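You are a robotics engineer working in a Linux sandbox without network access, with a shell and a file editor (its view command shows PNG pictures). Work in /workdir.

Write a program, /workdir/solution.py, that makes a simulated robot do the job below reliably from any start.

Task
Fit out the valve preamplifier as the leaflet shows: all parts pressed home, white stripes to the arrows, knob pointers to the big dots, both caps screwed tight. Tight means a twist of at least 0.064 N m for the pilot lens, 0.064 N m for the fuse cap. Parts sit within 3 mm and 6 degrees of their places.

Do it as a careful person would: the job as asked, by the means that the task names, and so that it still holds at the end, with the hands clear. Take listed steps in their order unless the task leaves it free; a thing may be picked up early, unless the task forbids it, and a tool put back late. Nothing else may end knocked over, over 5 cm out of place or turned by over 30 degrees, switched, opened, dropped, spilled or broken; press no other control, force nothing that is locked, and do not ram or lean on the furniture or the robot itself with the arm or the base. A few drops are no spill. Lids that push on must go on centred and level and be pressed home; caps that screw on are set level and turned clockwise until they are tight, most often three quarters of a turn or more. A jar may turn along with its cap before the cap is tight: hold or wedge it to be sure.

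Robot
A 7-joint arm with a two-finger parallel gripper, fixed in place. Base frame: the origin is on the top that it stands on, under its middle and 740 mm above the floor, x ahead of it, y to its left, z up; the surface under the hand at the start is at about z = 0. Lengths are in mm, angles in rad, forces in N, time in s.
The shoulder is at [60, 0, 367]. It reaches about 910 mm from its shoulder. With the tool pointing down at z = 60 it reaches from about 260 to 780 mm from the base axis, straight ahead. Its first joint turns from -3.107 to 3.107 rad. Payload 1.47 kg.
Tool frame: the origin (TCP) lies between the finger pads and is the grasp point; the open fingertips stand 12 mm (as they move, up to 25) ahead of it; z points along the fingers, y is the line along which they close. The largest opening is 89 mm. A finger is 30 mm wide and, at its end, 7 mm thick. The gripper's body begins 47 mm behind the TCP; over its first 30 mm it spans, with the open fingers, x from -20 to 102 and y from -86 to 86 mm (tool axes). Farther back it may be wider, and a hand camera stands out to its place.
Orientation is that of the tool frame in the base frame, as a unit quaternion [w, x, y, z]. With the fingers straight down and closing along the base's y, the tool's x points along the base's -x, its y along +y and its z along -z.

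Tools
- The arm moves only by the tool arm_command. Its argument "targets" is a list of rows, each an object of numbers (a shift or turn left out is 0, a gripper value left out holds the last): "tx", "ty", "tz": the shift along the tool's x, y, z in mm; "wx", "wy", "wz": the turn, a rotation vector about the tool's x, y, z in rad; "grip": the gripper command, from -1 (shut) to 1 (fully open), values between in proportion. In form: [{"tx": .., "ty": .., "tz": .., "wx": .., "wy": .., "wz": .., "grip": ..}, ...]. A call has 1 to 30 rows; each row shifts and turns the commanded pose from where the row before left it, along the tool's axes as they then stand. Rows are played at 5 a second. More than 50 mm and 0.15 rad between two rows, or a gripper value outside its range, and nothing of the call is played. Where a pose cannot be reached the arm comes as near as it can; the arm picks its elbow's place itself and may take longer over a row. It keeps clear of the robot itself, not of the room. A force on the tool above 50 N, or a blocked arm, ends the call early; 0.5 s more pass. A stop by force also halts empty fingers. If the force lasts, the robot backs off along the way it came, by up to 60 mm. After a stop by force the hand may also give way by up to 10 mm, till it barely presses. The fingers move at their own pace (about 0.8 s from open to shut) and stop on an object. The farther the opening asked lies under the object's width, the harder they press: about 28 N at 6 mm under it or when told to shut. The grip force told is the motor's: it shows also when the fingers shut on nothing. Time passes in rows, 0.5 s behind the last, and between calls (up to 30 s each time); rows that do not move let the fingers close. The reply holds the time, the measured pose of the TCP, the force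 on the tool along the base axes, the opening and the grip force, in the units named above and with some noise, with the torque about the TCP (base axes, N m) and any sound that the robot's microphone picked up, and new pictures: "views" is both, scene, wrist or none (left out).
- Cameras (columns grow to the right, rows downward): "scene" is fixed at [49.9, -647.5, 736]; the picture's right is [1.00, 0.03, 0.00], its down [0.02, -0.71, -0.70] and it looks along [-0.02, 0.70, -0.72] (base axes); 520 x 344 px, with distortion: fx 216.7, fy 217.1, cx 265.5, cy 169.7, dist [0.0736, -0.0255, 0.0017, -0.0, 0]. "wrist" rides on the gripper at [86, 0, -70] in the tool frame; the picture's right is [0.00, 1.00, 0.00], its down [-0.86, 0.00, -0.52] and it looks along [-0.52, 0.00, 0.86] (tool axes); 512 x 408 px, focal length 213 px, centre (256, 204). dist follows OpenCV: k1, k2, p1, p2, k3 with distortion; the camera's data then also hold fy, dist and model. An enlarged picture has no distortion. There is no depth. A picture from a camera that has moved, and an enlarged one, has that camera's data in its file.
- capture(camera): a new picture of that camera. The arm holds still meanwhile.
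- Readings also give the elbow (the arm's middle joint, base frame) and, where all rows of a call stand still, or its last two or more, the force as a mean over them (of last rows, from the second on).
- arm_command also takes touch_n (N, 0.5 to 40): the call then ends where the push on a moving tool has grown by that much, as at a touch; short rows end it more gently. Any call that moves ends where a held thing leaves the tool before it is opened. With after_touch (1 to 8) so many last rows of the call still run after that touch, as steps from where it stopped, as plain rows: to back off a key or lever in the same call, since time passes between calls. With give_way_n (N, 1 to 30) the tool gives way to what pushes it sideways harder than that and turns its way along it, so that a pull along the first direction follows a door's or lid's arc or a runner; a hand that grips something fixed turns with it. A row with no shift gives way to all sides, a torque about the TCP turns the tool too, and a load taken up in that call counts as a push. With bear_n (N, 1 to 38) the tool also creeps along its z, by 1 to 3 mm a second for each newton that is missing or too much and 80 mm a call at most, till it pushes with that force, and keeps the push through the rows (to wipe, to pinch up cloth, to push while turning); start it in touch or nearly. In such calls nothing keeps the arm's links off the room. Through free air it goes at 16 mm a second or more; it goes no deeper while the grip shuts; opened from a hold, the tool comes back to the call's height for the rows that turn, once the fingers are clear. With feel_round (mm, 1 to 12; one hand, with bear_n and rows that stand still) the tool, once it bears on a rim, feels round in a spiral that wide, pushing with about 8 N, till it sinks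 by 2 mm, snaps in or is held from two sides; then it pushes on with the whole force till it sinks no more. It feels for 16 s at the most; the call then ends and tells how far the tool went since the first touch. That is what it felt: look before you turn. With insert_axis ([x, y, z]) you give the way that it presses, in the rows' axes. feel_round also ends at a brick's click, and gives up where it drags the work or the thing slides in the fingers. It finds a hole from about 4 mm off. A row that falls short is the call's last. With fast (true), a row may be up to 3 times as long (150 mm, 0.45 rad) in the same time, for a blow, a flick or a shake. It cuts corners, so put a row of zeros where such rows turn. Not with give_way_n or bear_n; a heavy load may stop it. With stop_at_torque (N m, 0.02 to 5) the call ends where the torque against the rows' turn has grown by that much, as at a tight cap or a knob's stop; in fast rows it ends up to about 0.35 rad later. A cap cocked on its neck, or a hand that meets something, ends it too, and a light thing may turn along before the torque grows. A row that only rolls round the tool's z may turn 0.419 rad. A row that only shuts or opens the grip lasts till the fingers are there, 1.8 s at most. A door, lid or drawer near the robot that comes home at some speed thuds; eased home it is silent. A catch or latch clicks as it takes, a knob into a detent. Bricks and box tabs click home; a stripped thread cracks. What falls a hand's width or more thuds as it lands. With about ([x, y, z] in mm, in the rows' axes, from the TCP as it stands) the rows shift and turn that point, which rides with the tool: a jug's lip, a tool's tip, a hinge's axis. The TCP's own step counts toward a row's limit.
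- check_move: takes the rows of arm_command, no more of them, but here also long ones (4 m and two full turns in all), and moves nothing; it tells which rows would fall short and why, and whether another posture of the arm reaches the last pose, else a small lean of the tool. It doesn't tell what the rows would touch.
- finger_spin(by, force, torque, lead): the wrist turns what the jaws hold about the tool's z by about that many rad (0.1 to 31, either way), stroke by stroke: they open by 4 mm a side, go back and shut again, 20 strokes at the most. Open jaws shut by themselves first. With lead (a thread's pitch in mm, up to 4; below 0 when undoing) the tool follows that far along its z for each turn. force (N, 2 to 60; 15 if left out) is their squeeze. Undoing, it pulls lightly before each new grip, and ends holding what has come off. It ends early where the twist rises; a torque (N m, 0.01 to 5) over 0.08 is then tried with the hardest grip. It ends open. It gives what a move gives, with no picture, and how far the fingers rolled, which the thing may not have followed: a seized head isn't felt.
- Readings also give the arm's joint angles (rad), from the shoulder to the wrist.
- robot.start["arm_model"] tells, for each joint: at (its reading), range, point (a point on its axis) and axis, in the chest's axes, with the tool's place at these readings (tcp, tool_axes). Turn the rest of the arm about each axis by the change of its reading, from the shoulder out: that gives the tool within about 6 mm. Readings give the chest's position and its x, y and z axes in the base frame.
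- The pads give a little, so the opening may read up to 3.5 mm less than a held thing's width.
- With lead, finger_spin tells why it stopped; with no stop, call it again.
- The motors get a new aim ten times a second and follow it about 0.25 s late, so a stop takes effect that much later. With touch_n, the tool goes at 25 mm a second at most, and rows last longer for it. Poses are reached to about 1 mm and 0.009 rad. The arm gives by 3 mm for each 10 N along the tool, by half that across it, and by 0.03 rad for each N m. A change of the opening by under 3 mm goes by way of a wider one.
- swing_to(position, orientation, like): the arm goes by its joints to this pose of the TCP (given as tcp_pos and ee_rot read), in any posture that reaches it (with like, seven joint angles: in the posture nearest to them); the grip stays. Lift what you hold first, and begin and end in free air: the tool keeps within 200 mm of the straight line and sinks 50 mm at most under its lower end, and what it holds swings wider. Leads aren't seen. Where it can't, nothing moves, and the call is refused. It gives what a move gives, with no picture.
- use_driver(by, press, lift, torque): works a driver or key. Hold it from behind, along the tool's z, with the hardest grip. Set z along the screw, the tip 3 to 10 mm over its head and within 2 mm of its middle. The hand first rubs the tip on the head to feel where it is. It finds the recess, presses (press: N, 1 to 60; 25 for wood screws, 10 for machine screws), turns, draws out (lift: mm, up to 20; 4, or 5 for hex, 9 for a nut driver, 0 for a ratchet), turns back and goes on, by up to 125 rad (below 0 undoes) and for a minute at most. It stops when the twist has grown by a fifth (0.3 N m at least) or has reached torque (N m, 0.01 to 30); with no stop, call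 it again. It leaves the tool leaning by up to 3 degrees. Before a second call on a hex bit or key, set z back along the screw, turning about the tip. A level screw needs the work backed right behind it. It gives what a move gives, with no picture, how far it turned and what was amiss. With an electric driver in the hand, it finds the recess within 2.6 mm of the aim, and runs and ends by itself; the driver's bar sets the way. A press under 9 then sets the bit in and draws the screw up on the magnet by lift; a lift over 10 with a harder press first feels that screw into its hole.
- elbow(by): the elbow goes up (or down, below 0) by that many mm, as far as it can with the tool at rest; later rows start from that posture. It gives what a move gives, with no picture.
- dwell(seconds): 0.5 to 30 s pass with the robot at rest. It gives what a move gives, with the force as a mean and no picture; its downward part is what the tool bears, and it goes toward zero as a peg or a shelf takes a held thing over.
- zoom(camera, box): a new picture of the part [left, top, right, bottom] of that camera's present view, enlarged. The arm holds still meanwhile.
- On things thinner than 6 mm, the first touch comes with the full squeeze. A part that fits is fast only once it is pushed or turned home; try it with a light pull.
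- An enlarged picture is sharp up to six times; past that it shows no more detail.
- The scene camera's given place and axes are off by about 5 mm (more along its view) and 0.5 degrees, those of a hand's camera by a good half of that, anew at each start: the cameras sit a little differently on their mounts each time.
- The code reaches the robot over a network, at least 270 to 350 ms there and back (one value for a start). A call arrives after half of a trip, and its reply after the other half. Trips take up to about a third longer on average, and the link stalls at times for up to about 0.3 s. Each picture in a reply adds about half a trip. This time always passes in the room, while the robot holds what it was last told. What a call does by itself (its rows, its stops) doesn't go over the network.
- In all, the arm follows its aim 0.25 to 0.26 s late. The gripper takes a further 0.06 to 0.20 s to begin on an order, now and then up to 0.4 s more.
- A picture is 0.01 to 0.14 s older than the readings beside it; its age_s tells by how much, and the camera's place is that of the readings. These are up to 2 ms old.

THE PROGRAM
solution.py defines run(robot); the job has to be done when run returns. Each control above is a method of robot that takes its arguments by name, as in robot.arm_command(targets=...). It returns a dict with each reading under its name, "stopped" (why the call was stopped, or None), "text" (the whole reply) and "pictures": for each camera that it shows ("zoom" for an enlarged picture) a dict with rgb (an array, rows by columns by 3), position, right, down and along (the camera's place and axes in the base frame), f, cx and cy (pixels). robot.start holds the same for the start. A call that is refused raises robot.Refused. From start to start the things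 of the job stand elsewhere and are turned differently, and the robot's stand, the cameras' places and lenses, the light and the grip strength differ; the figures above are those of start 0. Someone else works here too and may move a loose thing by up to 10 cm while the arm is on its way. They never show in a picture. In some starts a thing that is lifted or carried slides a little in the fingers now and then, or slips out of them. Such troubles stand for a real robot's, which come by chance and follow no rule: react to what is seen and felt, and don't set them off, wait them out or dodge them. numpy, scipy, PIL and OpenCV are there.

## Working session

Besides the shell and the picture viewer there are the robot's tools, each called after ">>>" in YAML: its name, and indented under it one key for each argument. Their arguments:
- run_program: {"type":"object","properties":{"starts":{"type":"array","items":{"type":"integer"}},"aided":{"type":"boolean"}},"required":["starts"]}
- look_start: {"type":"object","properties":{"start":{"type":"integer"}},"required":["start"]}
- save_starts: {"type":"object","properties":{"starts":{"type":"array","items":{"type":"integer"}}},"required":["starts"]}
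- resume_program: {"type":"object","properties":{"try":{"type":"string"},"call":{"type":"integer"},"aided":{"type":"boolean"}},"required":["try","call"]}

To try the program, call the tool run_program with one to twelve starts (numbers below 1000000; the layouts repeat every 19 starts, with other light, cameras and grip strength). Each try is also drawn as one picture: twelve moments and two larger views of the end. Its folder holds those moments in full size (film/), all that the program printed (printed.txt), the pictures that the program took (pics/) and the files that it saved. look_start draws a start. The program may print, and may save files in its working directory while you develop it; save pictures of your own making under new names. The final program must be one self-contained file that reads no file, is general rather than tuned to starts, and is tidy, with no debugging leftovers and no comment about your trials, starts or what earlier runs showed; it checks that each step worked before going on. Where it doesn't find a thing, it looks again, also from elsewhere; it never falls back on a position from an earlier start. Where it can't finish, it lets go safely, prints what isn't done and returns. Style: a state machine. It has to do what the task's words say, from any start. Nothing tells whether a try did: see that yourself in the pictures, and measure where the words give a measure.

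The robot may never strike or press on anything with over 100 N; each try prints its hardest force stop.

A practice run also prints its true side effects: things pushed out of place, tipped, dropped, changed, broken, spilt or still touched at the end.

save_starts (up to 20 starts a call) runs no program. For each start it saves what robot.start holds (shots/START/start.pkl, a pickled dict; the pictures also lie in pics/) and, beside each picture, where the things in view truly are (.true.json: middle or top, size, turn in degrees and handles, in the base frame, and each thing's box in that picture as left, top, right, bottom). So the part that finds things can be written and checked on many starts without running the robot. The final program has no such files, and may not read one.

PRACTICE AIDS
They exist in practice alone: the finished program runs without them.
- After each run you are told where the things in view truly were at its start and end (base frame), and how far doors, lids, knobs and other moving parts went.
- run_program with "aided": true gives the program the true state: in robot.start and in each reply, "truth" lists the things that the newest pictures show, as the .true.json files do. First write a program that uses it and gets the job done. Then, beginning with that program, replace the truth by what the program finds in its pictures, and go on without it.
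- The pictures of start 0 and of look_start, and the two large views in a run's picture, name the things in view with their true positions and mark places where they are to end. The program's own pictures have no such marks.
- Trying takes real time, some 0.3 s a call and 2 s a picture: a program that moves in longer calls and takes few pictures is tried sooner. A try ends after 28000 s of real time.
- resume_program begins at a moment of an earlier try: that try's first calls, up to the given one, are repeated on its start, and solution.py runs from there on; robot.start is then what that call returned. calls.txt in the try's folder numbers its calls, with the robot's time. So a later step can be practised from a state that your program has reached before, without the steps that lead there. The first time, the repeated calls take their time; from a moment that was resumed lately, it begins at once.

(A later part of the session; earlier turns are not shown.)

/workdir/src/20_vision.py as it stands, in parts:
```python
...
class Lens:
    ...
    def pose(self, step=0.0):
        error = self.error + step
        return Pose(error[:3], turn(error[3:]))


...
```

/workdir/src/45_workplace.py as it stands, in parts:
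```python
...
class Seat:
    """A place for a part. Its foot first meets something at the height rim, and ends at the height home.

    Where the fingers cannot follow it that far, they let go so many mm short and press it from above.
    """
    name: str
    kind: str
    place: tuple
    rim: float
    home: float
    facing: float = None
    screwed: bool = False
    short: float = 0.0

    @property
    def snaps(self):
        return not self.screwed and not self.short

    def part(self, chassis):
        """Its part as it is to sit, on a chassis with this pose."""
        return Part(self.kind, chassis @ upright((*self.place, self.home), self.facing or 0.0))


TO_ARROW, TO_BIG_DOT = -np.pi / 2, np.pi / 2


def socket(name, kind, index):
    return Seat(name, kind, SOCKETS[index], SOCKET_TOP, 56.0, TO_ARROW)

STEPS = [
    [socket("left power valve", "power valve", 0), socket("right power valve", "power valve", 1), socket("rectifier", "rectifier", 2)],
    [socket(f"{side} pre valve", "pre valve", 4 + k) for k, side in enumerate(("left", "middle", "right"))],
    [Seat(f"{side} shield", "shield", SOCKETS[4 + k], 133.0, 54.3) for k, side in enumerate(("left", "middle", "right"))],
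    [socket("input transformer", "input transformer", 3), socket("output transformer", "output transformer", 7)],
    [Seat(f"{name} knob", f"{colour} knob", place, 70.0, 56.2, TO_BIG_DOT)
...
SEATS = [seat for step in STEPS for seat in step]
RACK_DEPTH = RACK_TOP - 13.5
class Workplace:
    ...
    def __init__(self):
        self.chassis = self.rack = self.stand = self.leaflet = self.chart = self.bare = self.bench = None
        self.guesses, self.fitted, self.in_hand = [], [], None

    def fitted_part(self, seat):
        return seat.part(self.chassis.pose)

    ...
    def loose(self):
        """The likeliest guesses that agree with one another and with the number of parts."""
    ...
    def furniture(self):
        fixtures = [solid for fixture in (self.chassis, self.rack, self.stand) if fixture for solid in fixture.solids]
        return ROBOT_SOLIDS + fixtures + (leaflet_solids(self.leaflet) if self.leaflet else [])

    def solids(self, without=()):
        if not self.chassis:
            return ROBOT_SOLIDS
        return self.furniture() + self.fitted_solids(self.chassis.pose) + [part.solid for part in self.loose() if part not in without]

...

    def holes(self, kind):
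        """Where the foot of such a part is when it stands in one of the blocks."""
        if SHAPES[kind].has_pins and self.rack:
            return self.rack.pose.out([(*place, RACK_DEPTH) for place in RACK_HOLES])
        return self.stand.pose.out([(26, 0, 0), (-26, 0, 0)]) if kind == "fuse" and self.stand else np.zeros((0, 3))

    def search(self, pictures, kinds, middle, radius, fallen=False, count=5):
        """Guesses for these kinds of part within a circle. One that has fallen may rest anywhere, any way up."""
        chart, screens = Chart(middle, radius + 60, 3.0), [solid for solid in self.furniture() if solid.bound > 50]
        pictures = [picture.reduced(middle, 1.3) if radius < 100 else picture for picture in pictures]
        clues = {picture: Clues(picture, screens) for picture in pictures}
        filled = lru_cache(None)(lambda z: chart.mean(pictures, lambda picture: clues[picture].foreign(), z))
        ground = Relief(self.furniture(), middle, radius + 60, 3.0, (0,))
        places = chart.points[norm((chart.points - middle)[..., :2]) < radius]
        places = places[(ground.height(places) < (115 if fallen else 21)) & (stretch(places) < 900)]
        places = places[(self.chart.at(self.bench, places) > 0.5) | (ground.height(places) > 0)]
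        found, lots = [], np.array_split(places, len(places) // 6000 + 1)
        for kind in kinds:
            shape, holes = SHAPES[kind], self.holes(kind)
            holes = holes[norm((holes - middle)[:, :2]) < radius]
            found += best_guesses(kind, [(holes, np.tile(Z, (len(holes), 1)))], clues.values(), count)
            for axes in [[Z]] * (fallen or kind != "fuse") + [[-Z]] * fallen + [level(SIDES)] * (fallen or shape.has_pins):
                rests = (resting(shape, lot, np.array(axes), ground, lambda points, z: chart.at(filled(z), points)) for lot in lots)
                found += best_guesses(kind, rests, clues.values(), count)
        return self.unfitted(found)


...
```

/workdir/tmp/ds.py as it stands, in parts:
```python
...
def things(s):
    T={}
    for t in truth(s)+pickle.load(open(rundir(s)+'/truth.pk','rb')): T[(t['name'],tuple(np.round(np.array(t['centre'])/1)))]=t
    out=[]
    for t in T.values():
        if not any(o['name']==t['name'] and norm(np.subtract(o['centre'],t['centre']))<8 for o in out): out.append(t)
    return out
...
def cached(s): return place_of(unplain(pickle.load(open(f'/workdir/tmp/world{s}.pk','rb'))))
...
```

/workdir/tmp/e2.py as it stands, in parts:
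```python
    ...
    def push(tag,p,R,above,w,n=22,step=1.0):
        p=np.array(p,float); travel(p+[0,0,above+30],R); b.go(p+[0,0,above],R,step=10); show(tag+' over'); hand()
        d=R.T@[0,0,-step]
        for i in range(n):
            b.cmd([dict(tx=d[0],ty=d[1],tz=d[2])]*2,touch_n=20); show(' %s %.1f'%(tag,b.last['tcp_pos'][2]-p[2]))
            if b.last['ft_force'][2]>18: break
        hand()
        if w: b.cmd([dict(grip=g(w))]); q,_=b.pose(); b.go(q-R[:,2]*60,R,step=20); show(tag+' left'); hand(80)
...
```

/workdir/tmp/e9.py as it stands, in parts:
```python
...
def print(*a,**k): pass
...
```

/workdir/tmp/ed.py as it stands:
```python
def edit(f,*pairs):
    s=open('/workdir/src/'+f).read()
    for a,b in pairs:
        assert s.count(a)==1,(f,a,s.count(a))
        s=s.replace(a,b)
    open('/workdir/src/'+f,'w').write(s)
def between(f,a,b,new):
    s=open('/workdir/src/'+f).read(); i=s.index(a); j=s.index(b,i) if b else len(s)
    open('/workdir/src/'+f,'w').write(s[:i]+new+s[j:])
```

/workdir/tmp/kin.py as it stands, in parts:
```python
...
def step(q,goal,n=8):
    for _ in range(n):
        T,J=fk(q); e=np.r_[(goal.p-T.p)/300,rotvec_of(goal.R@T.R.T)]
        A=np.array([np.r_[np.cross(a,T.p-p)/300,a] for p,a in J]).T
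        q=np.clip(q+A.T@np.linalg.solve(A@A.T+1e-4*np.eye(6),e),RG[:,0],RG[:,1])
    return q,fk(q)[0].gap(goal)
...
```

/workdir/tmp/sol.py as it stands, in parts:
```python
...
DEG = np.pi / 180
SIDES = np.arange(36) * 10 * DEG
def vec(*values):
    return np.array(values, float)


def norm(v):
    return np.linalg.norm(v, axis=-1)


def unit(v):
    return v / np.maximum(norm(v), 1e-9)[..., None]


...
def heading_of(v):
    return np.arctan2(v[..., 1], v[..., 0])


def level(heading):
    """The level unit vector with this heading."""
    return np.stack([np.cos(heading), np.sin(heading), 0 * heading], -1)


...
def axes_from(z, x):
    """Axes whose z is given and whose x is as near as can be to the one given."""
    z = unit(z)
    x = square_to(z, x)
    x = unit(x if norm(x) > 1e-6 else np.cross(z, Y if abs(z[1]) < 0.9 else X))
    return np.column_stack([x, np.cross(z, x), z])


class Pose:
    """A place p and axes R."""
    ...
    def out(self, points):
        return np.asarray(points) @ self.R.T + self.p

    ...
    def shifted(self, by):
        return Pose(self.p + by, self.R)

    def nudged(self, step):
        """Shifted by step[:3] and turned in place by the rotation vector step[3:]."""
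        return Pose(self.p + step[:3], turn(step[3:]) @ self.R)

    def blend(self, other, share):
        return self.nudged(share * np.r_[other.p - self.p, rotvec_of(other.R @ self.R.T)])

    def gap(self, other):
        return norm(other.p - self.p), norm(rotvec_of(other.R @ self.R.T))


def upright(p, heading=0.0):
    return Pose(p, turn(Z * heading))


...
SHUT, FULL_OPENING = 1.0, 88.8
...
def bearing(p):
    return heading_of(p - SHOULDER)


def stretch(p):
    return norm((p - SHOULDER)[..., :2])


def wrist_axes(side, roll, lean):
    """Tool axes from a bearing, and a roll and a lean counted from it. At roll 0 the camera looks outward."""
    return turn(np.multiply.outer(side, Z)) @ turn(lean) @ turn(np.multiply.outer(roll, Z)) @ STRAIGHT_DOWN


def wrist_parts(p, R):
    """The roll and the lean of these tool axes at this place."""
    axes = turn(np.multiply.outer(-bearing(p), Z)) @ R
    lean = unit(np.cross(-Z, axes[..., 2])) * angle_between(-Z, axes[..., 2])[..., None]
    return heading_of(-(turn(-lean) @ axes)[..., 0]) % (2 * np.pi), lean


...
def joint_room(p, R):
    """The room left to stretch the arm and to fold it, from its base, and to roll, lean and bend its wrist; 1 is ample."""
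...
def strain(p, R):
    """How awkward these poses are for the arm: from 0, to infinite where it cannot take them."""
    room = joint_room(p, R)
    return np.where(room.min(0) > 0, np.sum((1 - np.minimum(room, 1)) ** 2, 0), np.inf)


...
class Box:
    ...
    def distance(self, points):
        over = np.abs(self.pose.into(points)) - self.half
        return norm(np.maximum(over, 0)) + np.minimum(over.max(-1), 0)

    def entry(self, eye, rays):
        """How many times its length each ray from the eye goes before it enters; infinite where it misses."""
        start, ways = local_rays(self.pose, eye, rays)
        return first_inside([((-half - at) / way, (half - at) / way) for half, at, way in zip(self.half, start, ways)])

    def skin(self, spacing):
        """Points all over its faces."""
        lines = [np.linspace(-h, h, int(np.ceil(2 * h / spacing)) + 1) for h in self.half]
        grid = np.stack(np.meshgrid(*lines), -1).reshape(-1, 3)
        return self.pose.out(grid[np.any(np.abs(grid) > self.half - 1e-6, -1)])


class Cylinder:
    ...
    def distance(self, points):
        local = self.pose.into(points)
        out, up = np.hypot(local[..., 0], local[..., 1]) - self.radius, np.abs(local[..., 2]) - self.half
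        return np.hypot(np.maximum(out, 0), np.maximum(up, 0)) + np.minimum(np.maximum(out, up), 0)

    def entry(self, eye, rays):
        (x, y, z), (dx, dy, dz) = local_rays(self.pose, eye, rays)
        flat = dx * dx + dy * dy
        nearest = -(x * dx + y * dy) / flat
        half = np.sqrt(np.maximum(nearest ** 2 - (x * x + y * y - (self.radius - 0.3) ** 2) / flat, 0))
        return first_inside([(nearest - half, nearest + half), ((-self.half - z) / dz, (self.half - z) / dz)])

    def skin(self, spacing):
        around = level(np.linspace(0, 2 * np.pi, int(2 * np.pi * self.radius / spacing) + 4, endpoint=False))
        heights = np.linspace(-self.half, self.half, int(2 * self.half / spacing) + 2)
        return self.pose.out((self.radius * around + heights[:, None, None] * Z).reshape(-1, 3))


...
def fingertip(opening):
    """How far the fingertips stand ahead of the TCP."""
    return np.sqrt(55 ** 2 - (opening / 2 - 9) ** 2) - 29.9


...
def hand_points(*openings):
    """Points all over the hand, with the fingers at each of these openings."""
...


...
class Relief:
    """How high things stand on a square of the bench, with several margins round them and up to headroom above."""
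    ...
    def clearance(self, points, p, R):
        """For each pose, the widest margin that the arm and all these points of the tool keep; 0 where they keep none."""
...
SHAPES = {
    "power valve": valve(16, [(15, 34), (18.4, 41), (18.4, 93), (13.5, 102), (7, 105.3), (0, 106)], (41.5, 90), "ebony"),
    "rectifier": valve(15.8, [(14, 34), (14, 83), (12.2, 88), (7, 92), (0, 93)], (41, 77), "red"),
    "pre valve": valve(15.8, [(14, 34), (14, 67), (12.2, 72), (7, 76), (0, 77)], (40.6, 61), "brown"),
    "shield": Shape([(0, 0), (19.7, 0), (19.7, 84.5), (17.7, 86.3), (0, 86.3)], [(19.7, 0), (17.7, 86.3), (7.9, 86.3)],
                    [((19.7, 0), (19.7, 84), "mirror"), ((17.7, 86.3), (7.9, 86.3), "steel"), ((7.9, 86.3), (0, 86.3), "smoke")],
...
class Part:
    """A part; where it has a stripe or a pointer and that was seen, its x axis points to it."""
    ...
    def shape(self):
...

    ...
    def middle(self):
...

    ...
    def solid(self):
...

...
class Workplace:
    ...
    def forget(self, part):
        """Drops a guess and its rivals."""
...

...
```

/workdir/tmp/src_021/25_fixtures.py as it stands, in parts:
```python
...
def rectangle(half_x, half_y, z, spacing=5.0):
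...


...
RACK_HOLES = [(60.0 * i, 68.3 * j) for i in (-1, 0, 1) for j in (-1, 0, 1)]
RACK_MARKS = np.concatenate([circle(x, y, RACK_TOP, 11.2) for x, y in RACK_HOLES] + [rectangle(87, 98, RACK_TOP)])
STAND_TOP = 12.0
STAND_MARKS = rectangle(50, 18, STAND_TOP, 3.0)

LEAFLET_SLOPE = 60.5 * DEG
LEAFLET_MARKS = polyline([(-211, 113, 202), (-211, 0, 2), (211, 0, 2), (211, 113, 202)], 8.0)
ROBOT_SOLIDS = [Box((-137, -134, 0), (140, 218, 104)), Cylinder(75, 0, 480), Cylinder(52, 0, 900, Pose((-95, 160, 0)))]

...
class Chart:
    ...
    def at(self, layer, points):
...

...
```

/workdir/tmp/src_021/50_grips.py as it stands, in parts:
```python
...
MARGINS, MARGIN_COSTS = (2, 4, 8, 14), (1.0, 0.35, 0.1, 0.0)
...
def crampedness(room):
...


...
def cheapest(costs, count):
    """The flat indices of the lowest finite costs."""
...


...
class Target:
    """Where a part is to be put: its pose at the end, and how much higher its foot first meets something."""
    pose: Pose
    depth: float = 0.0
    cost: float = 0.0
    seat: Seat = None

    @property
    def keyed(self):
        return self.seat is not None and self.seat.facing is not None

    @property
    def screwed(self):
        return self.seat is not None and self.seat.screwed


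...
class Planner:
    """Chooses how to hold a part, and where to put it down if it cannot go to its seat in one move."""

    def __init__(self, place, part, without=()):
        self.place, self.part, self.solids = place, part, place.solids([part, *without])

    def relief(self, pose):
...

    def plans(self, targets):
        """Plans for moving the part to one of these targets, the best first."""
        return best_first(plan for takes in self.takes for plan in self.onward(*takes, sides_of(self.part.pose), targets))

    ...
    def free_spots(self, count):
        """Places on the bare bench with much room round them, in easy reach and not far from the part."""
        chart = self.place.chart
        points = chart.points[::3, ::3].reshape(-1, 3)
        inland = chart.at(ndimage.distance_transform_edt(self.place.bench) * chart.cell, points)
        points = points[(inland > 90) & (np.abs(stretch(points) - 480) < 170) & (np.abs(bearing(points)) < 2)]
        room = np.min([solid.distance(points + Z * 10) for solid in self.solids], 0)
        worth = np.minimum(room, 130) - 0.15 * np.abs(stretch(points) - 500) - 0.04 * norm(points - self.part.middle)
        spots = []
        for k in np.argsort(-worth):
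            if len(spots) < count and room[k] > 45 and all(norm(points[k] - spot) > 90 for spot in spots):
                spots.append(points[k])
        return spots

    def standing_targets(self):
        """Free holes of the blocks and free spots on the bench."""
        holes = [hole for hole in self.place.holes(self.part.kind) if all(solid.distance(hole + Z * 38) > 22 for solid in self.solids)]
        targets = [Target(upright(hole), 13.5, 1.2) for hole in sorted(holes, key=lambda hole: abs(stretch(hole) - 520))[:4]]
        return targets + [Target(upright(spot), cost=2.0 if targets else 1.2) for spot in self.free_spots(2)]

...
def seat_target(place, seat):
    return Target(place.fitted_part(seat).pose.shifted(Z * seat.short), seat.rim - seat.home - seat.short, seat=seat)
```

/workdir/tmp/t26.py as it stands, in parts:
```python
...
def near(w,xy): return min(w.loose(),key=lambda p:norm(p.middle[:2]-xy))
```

```bash
cd /workdir/tmp; python3 - <<'E'
from ed import *
edit('25_fixtures.py',
 ('''ROBOT_SOLIDS = [Box((-137, -134, 0), (140, 218, 104)), Cylinder''','''BASE_PLATE = Box((-137, -133, 0), (140, 218, 104))
ROBOT_SOLIDS = [BASE_PLATE, Cylinder'''))
edit('45_workplace.py',
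 ('''        return Part(self.kind, chassis @ upright((*self.place, self.home), self.facing or 0.0))
''','''        return Part(self.kind, chassis @ upright((*self.place, self.home), self.facing or 0.0))

    def lack_of_room(self, chassis):
        """By how many mm it is too near the robot's base plate for its part, or for the fingers round that."""
        part = self.part(chassis)
        need = part.shape.radius + (30 if self.home + part.shape.height < 110 else 8)
        return max(need - BASE_PLATE.distance(part.pose.p) - 3, 0.0)
'''),
 ('''        self.guesses, self.fitted, self.in_hand = [], [], None
''','''        self.guesses, self.fitted, self.in_hand, self.chassis_home = [], [], None, None
'''),
 ('''    def solids(self, without=()):
''','''    def on_bench(self, points, margin):
        return self.chart.at(ndimage.distance_transform_edt(self.bench) * self.chart.cell, points) > margin

    def solids(self, without=()):
'''),
 ('''    def holes(self, kind):
''','''    def block_for(self, kind):
        return self.rack if SHAPES[kind].has_pins else self.stand if kind == "fuse" else None

    def holes(self, kind):
'''))
between('45_workplace.py','        if SHAPES[kind].has_pins and self.rack:','\n    def search','''        block = self.block_for(kind)
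        places = [(*place, RACK_DEPTH) for place in RACK_HOLES] if block is self.rack else STAND_HOLES
        return block.pose.out(places) if block else np.zeros((0, 3))
''')
edit('25_fixtures.py',('STAND_TOP = 12.0\n','STAND_TOP = 12.0\nSTAND_HOLES = [(26, 0, 0), (-26, 0, 0)]\n'))
edit('50_grips.py',
 ('''    cost: float = 0.0
    seat: Seat = None
''','''    cost: float = 0.0
    fixture: Fixture = None
    seat: Seat = None
'''),
 ('''    def __init__(self, place, part, without=()):
        self.place, self.part, self.solids = place, part, place.solids([part, *without])
''','''    def __init__(self, place, part, solids=None):
        self.place, self.part, self.solids = place, part, solids or place.solids([part])
'''),
 ('''    def plans(self, targets):
''','''    @property
    def take_cost(self):
        return min([costs.min() for _, costs, _ in self.takes], default=np.inf)

    def plans(self, targets):
'''),
 ('''        chart = self.place.chart
        points = chart.points[::3, ::3].reshape(-1, 3)
        inland = chart.at(ndimage.distance_transform_edt(self.place.bench) * chart.cell, points)
        points = points[(inland > 90) & ''','''        points = self.place.chart.points[::3, ::3].reshape(-1, 3)
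        points = points[self.place.on_bench(points, 90) & '''),
 ('''        targets = [Target(upright(hole), 13.5, 1.2) for hole in sorted(holes, key=lambda hole: abs(stretch(hole) - 520))[:4]]
''','''        holes.sort(key=lambda hole: abs(stretch(hole) - 520))
        targets = [Target(upright(hole), 13.5, 1.2, self.place.block_for(self.part.kind)) for hole in holes[:4]]
'''),
 ('''seat.rim - seat.home - seat.short, seat=seat)''','''seat.rim - seat.home - seat.short, 0.0, place.chassis, seat)


def hemmed_in_later(place):
    """The loose parts that are much harder to take once the chassis has filled up to their step."""
    found = []
    for part in place.loose():
        last = max(k for k, step in enumerate(STEPS) if any(seat.kind == part.kind for seat in step))
        fitted = [place.fitted_part(seat).solid for step in STEPS[:last + 1] for seat in step]
        later = Planner(place, part, place.furniture() + fitted).take_cost
        if later > 3 and later > Planner(place, part, place.furniture()).take_cost + 1.5:
            found.append(part)
    return found'''))
open('/workdir/src/55_pushes.py','w').write('''

# ------------------------------------------------------------ choosing a push

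PUSH_LEANS = np.array([0 * Z] + [slant * level(side) for slant in (0.3, 0.6, 0.8) for side in np.arange(8) * np.pi / 4])
CHASSIS_LEEWAY = 42.0


@dataclass
class Push:
    """A push with the shut fingers: the tool's pose before they touch, its shift from there, and where the thing is to end."""
    start: Pose
    shift: np.ndarray
    outcome: Pose
    cost: float


def push_at(body, others, point, way, length, heights, outcome, cost):
    """The best ways to push a body, on the line through this point of it, with the fingertips at one of these heights."""
    hand, side = hand_points(SHUT), bearing(point)
    leans, quarters, heights = map(np.array, zip(*product(PUSH_LEANS, range(4), heights)))
    R = wrist_axes(side, heading_of(way) - side + quarters * np.pi / 2, leans)
    p = point * vec(1, 1, 0) + np.outer(heights, Z) - 150 * way - fingertip(SHUT) * R[..., 2]
    gaps = body.entry(p[:, None] + hand @ R.transpose(0, 2, 1), way)
    by_the_tips = np.isfinite(gaps.min(1)) & (hand[gaps.argmin(1), 2] > 0)
    p = p + np.outer(np.where(by_the_tips, gaps.min(1) - 5, 0), way)
    shift, relief = way * (length + 5), Relief(others, point, 380, 1.0, MARGINS, 1.5)
    costs = np.where(by_the_tips, cost + 0.02 * heights + 0.3 * norm(leans) + 0.2 * (quarters % 2 == 0), np.inf)
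    for stop in (p - 40 * R[..., 2], p, p + shift / 2, p + shift):
        costs += 0.3 * (strain(stop, R) + crampedness(relief.clearance(hand, stop, R)))
    return [Push(Pose(p[k], R[k]), shift, outcome, costs[k]) for k in cheapest(costs, 3)]


def slides_freely(place, skin, start, outcome, others):
    """Whether a thing with these points on it stays on the bench and gets no nearer to anything that it nearly touches."""
    rooms = np.array([[solid.distance(start.blend(outcome, share).out(skin)).min() for solid in others] for share in np.linspace(0, 1, 4)])
    return place.on_bench(outcome.p, 40) and np.all(rooms > np.minimum(rooms[0] - 0.5, 4))


def part_pushes(place, part):
    """Pushes that bring a part to where it can be taken, the best first."""
    others, top, found = place.solids([part]), 2 * part.middle[2], []
    heights = [height for height in (6, 13, 21, 29) if height < (max(0.3 * top, 7) if part.stands else top - 4)]
    ways = level(SIDES[::4] if part.stands else heading_of(part.axis) + np.arange(4) * np.pi / 2)
    for way, length in product(ways, (18, 35, 60)):
        outcome = part.pose.shifted(way * length)
        if heights and slides_freely(place, part.shape.skin(), part.pose, outcome, others):
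            pushes = push_at(part.solid, others, part.middle, way, length, heights, outcome, length / 200)
            then = Planner(place, replace(part, pose=outcome), others).take_cost if pushes else np.inf
            found += [replace(push, cost=push.cost + then) for push in pushes if then < np.inf]
    return sorted(found, key=lambda push: push.cost)


def chassis_pushes(place):
    """Pushes that bring the open seats away from the robot's base plate, the best first."""
    def lack(pose):
        return max(seat.lack_of_room(pose) for seat in SEATS if seat not in place.fitted)

    pose, (body, *_), found = place.chassis.pose, place.chassis.solids, []
    others = [solid for solid in place.solids() if norm(solid.pose.p - body.pose.p) > 0]
    beside = [solid for solid in others if solid is not BASE_PLATE and body.distance(solid.pose.p * vec(1, 1, 0) + Z) > 0]
    for mark, length in product(rectangle(165, 100, 0, 25.0), (8, 15, 24)):
        point, way = pose.out(mark[:3]), pose.R @ np.cross(Z, mark[3:])
        lever = np.cross(point - pose.p, way)[2]
        outcome = pose.nudged(length / (1 + (lever / 130) ** 2) * np.r_[way, Z * lever / 130 ** 2])
        moved, turned = place.chassis_home.gap(outcome)
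        if lack(outcome) < 0.8 * lack(pose) - 1 and moved < CHASSIS_LEEWAY and turned < 20 * DEG and \\
                slides_freely(place, rectangle(165, 100, 10)[:, :3], pose, outcome, beside):
            found += push_at(body, others, point, way, length, (25, 42), outcome, 0.2 * lack(outcome) + 0.02 * moved + abs(lever) / 200)
    return sorted(found, key=lambda push: push.cost)
''')
E
cd ..; sh tmp/build.sh; cat > tmp/t44.py <<'E'
from t26 import *
def trued(s):
    w=cached(s); T=things(s)
    for p in w.loose():
        t=min(T,key=lambda t:norm(t['centre']-p.middle))
        if norm(t['centre']-p.middle)<9 and not p.stands and p.shape.has_pins:
            a=unit(p.axis*vec(1,1,0)); m=p.middle*vec(1,1,0)+Z*p.shape.radius; m[:2]=t['centre'][:2]; p.pose=Pose(m-a*p.shape.height/2,axes_from(a,Z))
    w.chassis_home=w.chassis.pose
    return w
def show(push,pose): 
    r,l=wrist_parts(push.start.p,push.start.R)
    return '%.1f tcp%s shift%s roll %.0f lean%s out%s %.0fdeg'%(push.cost,push.start.p.round(),push.shift.round(),r/DEG,l[:2],(push.outcome.p-pose.p).round(),pose.gap(push.outcome)[1]/DEG)
if __name__=='__main__':
  for s,xy in ((19,(855,275)),(28,(737,-293)),(36,(267,559))):
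    w=trued(s); part=near(w,vec(*xy)); t0=time.time(); print(s,part.middle,Planner(w,part).take_cost)
    for p in part_pushes(w,part)[:9:3]: print('  ',show(p,part.pose))
    print(time.time()-t0)
  w=trued(25); w.fitted=SEATS[:11]; w.guesses=[p for p in w.loose() if p.shape.height<40]
  for k in range(3):
    t0=time.time(); P=chassis_pushes(w); print([round(x.lack_of_room(w.chassis.pose)) for x in SEATS[11:]],time.time()-t0)
    for p in P[:9:3]: print('  ',show(p,w.chassis.pose))
    if not P: break
    w.chassis.pose=P[0].outcome
E
OMP_NUM_THREADS=1 python3 tmp/t44.py
```

```text
19 [854.  274.   18.4] inf
9.844449520111084
28 [ 737.  -292.    18.4] inf
   1.8 tcp[ 705. -284.   52.] shift[23. -4.  0.] roll 283 lean[ 0.  -0.3] out[18. -3.  0.] 0deg
   2.8 tcp[ 717. -356.   49.] shift[12. 64.  0.] roll 198 lean[-0.38 -0.46] out[11. 59.  0.] 0deg
   5.6 tcp[ 717. -356.   49.] shift[ 8. 39.  0.] roll 198 lean[-0.38 -0.46] out[ 7. 34.  0.] 0deg
4.160953521728516
36 [267.  560.   18.4] inf
   2.6 tcp[260. 592.  52.] shift[  0. -23.   0.] roll 109 lean[-0.3   0.01] out[  0. -18.   0.] 0deg
2.400014638900757
[34, 4, 0, 0, 22, 0, 29, 0] 4.171055793762207
   3.1 tcp[190. 165.  45.] shift[ 2. 29.  0.] roll 125 lean[0.6  0.06] out[ 1. 23.  0.] 2deg
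   3.3 tcp[208. 166.  48.] shift[ 2. 29.  0.] roll 129 lean[0.3  0.02] out[ 1. 24.  0.] 0deg
   3.8 tcp[170. 162.  42.] shift[ 2. 29.  0.] roll 31 lean[0.79 0.11] out[ 1. 21.  0.] 3deg
[8, 0, 0, 0, 0, 0, 2, 0] 7.867759466171265
   1.3 tcp[205. 189.  48.] shift[ 1. 13.  0.] roll 123 lean[0.3  0.02] out[1. 8. 0.] 0deg
   1.4 tcp[205. 189.  48.] shift[ 2. 20.  0.] roll 123 lean[0.3  0.02] out[ 1. 15.  0.] 0deg
   1.5 tcp[228. 187.  48.] shift[ 2. 20.  0.] roll 127 lean[0.3  0.02] out[ 1. 14.  0.] 1deg
[0, 0, 0, 0, 0, 0, 0, 0] 0.2794947624206543
```

```bash
cd /workdir; cat > tmp/t45.py <<'E'
from t44 import *
w=trued(19); w.forget(near(w,vec(796,200))); w.fitted=SEATS[:1]; part=near(w,vec(855,275)); print(Planner(w,part).take_cost)
for p in part_pushes(w,part)[:12]: print('  ',show(p,part.pose))
others=w.solids([part]); 
for way in level(heading_of(part.axis)+np.arange(4)*np.pi/2):
    for length in (18,35,60):
        o=part.pose.shifted(way*length); print(way,length,slides_freely(w,part.shape.skin(),part.pose,o,others),len(push_at(part.solid,others,part.middle,way,length,[6,13,21,29],o,0)),Planner(w,replace(part,pose=o),others).take_cost)
E
OMP_NUM_THREADS=1 python3 tmp/t45.py
```

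```text
inf
[-0.07 -1.   -0.  ] 18 True 0 3.497722728930468
[-0.07 -1.   -0.  ] 35 True 0 2.5022822170408894
[-0.07 -1.   -0.  ] 60 True 0 2.1967375367275483
[ 1.   -0.07 -0.  ] 18 True 3 inf
[ 1.   -0.07 -0.  ] 35 True 3 inf
[ 1.   -0.07 -0.  ] 60 True 0 inf
[0.07 1.   0.  ] 18 True 3 inf
[0.07 1.   0.  ] 35 True 3 inf
[0.07 1.   0.  ] 60 True 3 inf
[-1.    0.07  0.  ] 18 True 0 2.6646915726955163
[-1.    0.07  0.  ] 35 False 0 3.049038753314302
[-1.    0.07  0.  ] 60 False 0 inf
```

```bash
cd /workdir; cat > tmp/t45.py <<'E'
from t44 import *
import sol
w=trued(19); w.forget(near(w,vec(796,200))); w.fitted=SEATS[:1]; part=near(w,vec(855,275))
others=w.solids([part]); way=level(heading_of(part.axis)+3*np.pi/2); hand=hand_points(1.0)
for along in (0,15,30,40):
  point=part.middle+along*part.axis; side=bearing(point)
  for lean in (.5,.6,.7,.8,.9):
    out=[]
    for h in (21,25,29,32):
      for q in range(4):
        R=wrist_axes(side,heading_of(way)-side+q*np.pi/2,-Y*lean); p=point*vec(1,1,0)+h*Z-150*way-fingertip(1)*R[:,2]
        g=part.solid.entry(p+hand@R.T,way); p=p+(g.min()-5)*way
        out.append('%4.0f%s'%(joint_room(p,R)[0]*50,' ' if hand[g.argmin(),2]>0 else '*'))
      out.append('|')
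    print(along,lean,''.join(out))
E
OMP_NUM_THREADS=1 python3 tmp/t45.py
```

```text
0 0.5  -51  -50  -51  -50 | -48  -47  -48  -47 | -46  -44  -46  -44 | -44  -42  -44  -42 |
0 0.6  -39  -37 -119* -37 | -36  -34  -36  -34 | -32  -31  -32  -31 | -30  -29  -30  -29 |
0 0.7  -31  -29 -129* -29 | -27  -25 -126* -25 | -23  -21 -114* -21 | -20  -18 -109* -18 |
0 0.8  -27* -71*-119* -71*| -22  -66*-114* -66*| -18  -57*-111* -57*| -15  -13 -117* -13 |
0 0.9  -88* -77*-116* -77*| -23* -72*-115* -72*| -17  -65*-113* -65*| -14  -62*-112* -62*|
15 0.5  -46  -44  -46  -44 | -43  -42  -43  -42 | -41  -39  -41  -39 | -38  -36  -38  -36 |
15 0.6  -34  -32 -115* -32 | -30  -29  -30  -29 | -27  -26  -27  -26 | -25  -23  -25  -23 |
15 0.7  -25  -24 -120* -24 | -22  -20 -122* -20 | -18  -16 -112* -16 | -15  -13 -105* -13 |
15 0.8  -22* -64*-114* -64*| -17  -57*-115* -57*| -13  -11 -107* -11 |  -9   -8 -105*  -8 |
15 0.9  -24* -70*-109* -70*| -18* -64*-109* -64*| -12  -59*-109* -59*|  -8  -55*-108* -55*|
30 0.5  -41  -39  -41  -39 | -38  -36  -38  -36 | -35  -34  -35  -34 | -33  -31  -33  -31 |
30 0.6  -28  -27  -28  -27 | -25  -24  -25  -24 | -22  -20  -22  -20 | -20  -18  -20  -18 |
30 0.7  -20  -19 -116* -19 | -16  -15 -113* -15 | -13  -11 -102* -11 |  -9   -8   -9   -8 |
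30 0.8  -17* -57*-106* -57*| -12  -52*-105* -52*|  -8   -6 -102*  -6 |  -4   -3 -101*  -3 |
30 0.9  -19* -63*-104* -63*| -13* -58* -99* -58*|  -7  -51*-105* -51*|  -4  -48*-100* -48*|
40 0.5  -37  -36  -37  -36 | -34  -33  -34  -33 | -32  -30  -32  -30 | -30  -28  -30  -28 |
40 0.6  -25  -24  -25  -24 | -22  -20  -22  -20 | -19  -17  -19  -17 | -16  -15  -16  -15 |
40 0.7  -17  -16 -114* -16 | -13  -11 -105* -11 | -10   -8  -99*  -8 |  -6   -5   -6   -5 |
40 0.8  -13* -54*-103* -54*|  -9   -7 -102*  -7 |  -4   -2 -100*  -2 |  -1    1  -98*   1 |
40 0.9  -14* -59*-101* -59*|  -9* -55* -96* -55*|  -4  -49* -96* -49*|  -0  -39* -98* -39*|
```

```bash
cd /workdir; ls; ls src tmp | head -120; wc -l src/*
```

```text
pics
runs
shots
solution.py
src
start0
tmp
src:
00_head.py
10_arm.py
15_solids.py
20_vision.py
25_fixtures.py
30_parts.py
35_finding.py
45_workplace.py
50_grips.py
55_pushes.py
60_pilot.py
65_eye.py
70_job.py

tmp:
a.png
a38.png
a41.png
a43.png
a46.png
a53.png
a55.png
b.png
build.sh
cal19.pk
cal20.pk
cal21.pk
cal22.pk
cal23.pk
cal24.pk
cal25.pk
cal26.pk
cal27.pk
cal28.pk
cal29.pk
cal30.pk
cal31.pk
cal32.pk
cal33.pk
cal34.pk
cal35.pk
cal36.pk
cal37.pk
dbg.py
ds.py
dv.py
e1.py
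e2.py
e3.py
e4.py
e5.py
e6.py
e8.py
e9.py
ed.py
exp2.py
explib.py
fix19.pk
fix20.pk
fix21.pk
fix22.pk
fix23.pk
fix24.pk
fix25.pk
fix26.pk
fix27.pk
fix28.pk
fix29.pk
fix30.pk
fix31.pk
fix32.pk
fix33.pk
fix34.pk
fix35.pk
fix36.pk
fix37.pk
inv19.pk
inv20.pk
inv21.pk
inv22.pk
inv23.pk
inv24.pk
inv25.pk
inv26.pk
inv27.pk
inv28.pk
inv29.pk
inv30.pk
inv31.pk
inv32.pk
inv33.pk
inv34.pk
inv35.pk
inv36.pk
inv37.pk
kin.py
m.py
meas1.py
meas2.py
meas3.py
meas4.py
meas5.py
mk.sh
mount3.pk
o.txt
o1
o2
o2.py
o2.txt
odd.py
ortho.py
scene0.png
scene1.png
sheet.py
sol.py
src_021
t1.py
t10.py
t11.py
   129 src/00_head.py
   165 src/10_arm.py
   135 src/15_solids.py
   201 src/20_vision.py
   212 src/25_fixtures.py
   143 src/30_parts.py
   180 src/35_finding.py
   161 src/45_workplace.py
   208 src/50_grips.py
    70 src/55_pushes.py
   134 src/60_pilot.py
   157 src/65_eye.py
   283 src/70_job.py
  2178 total
```

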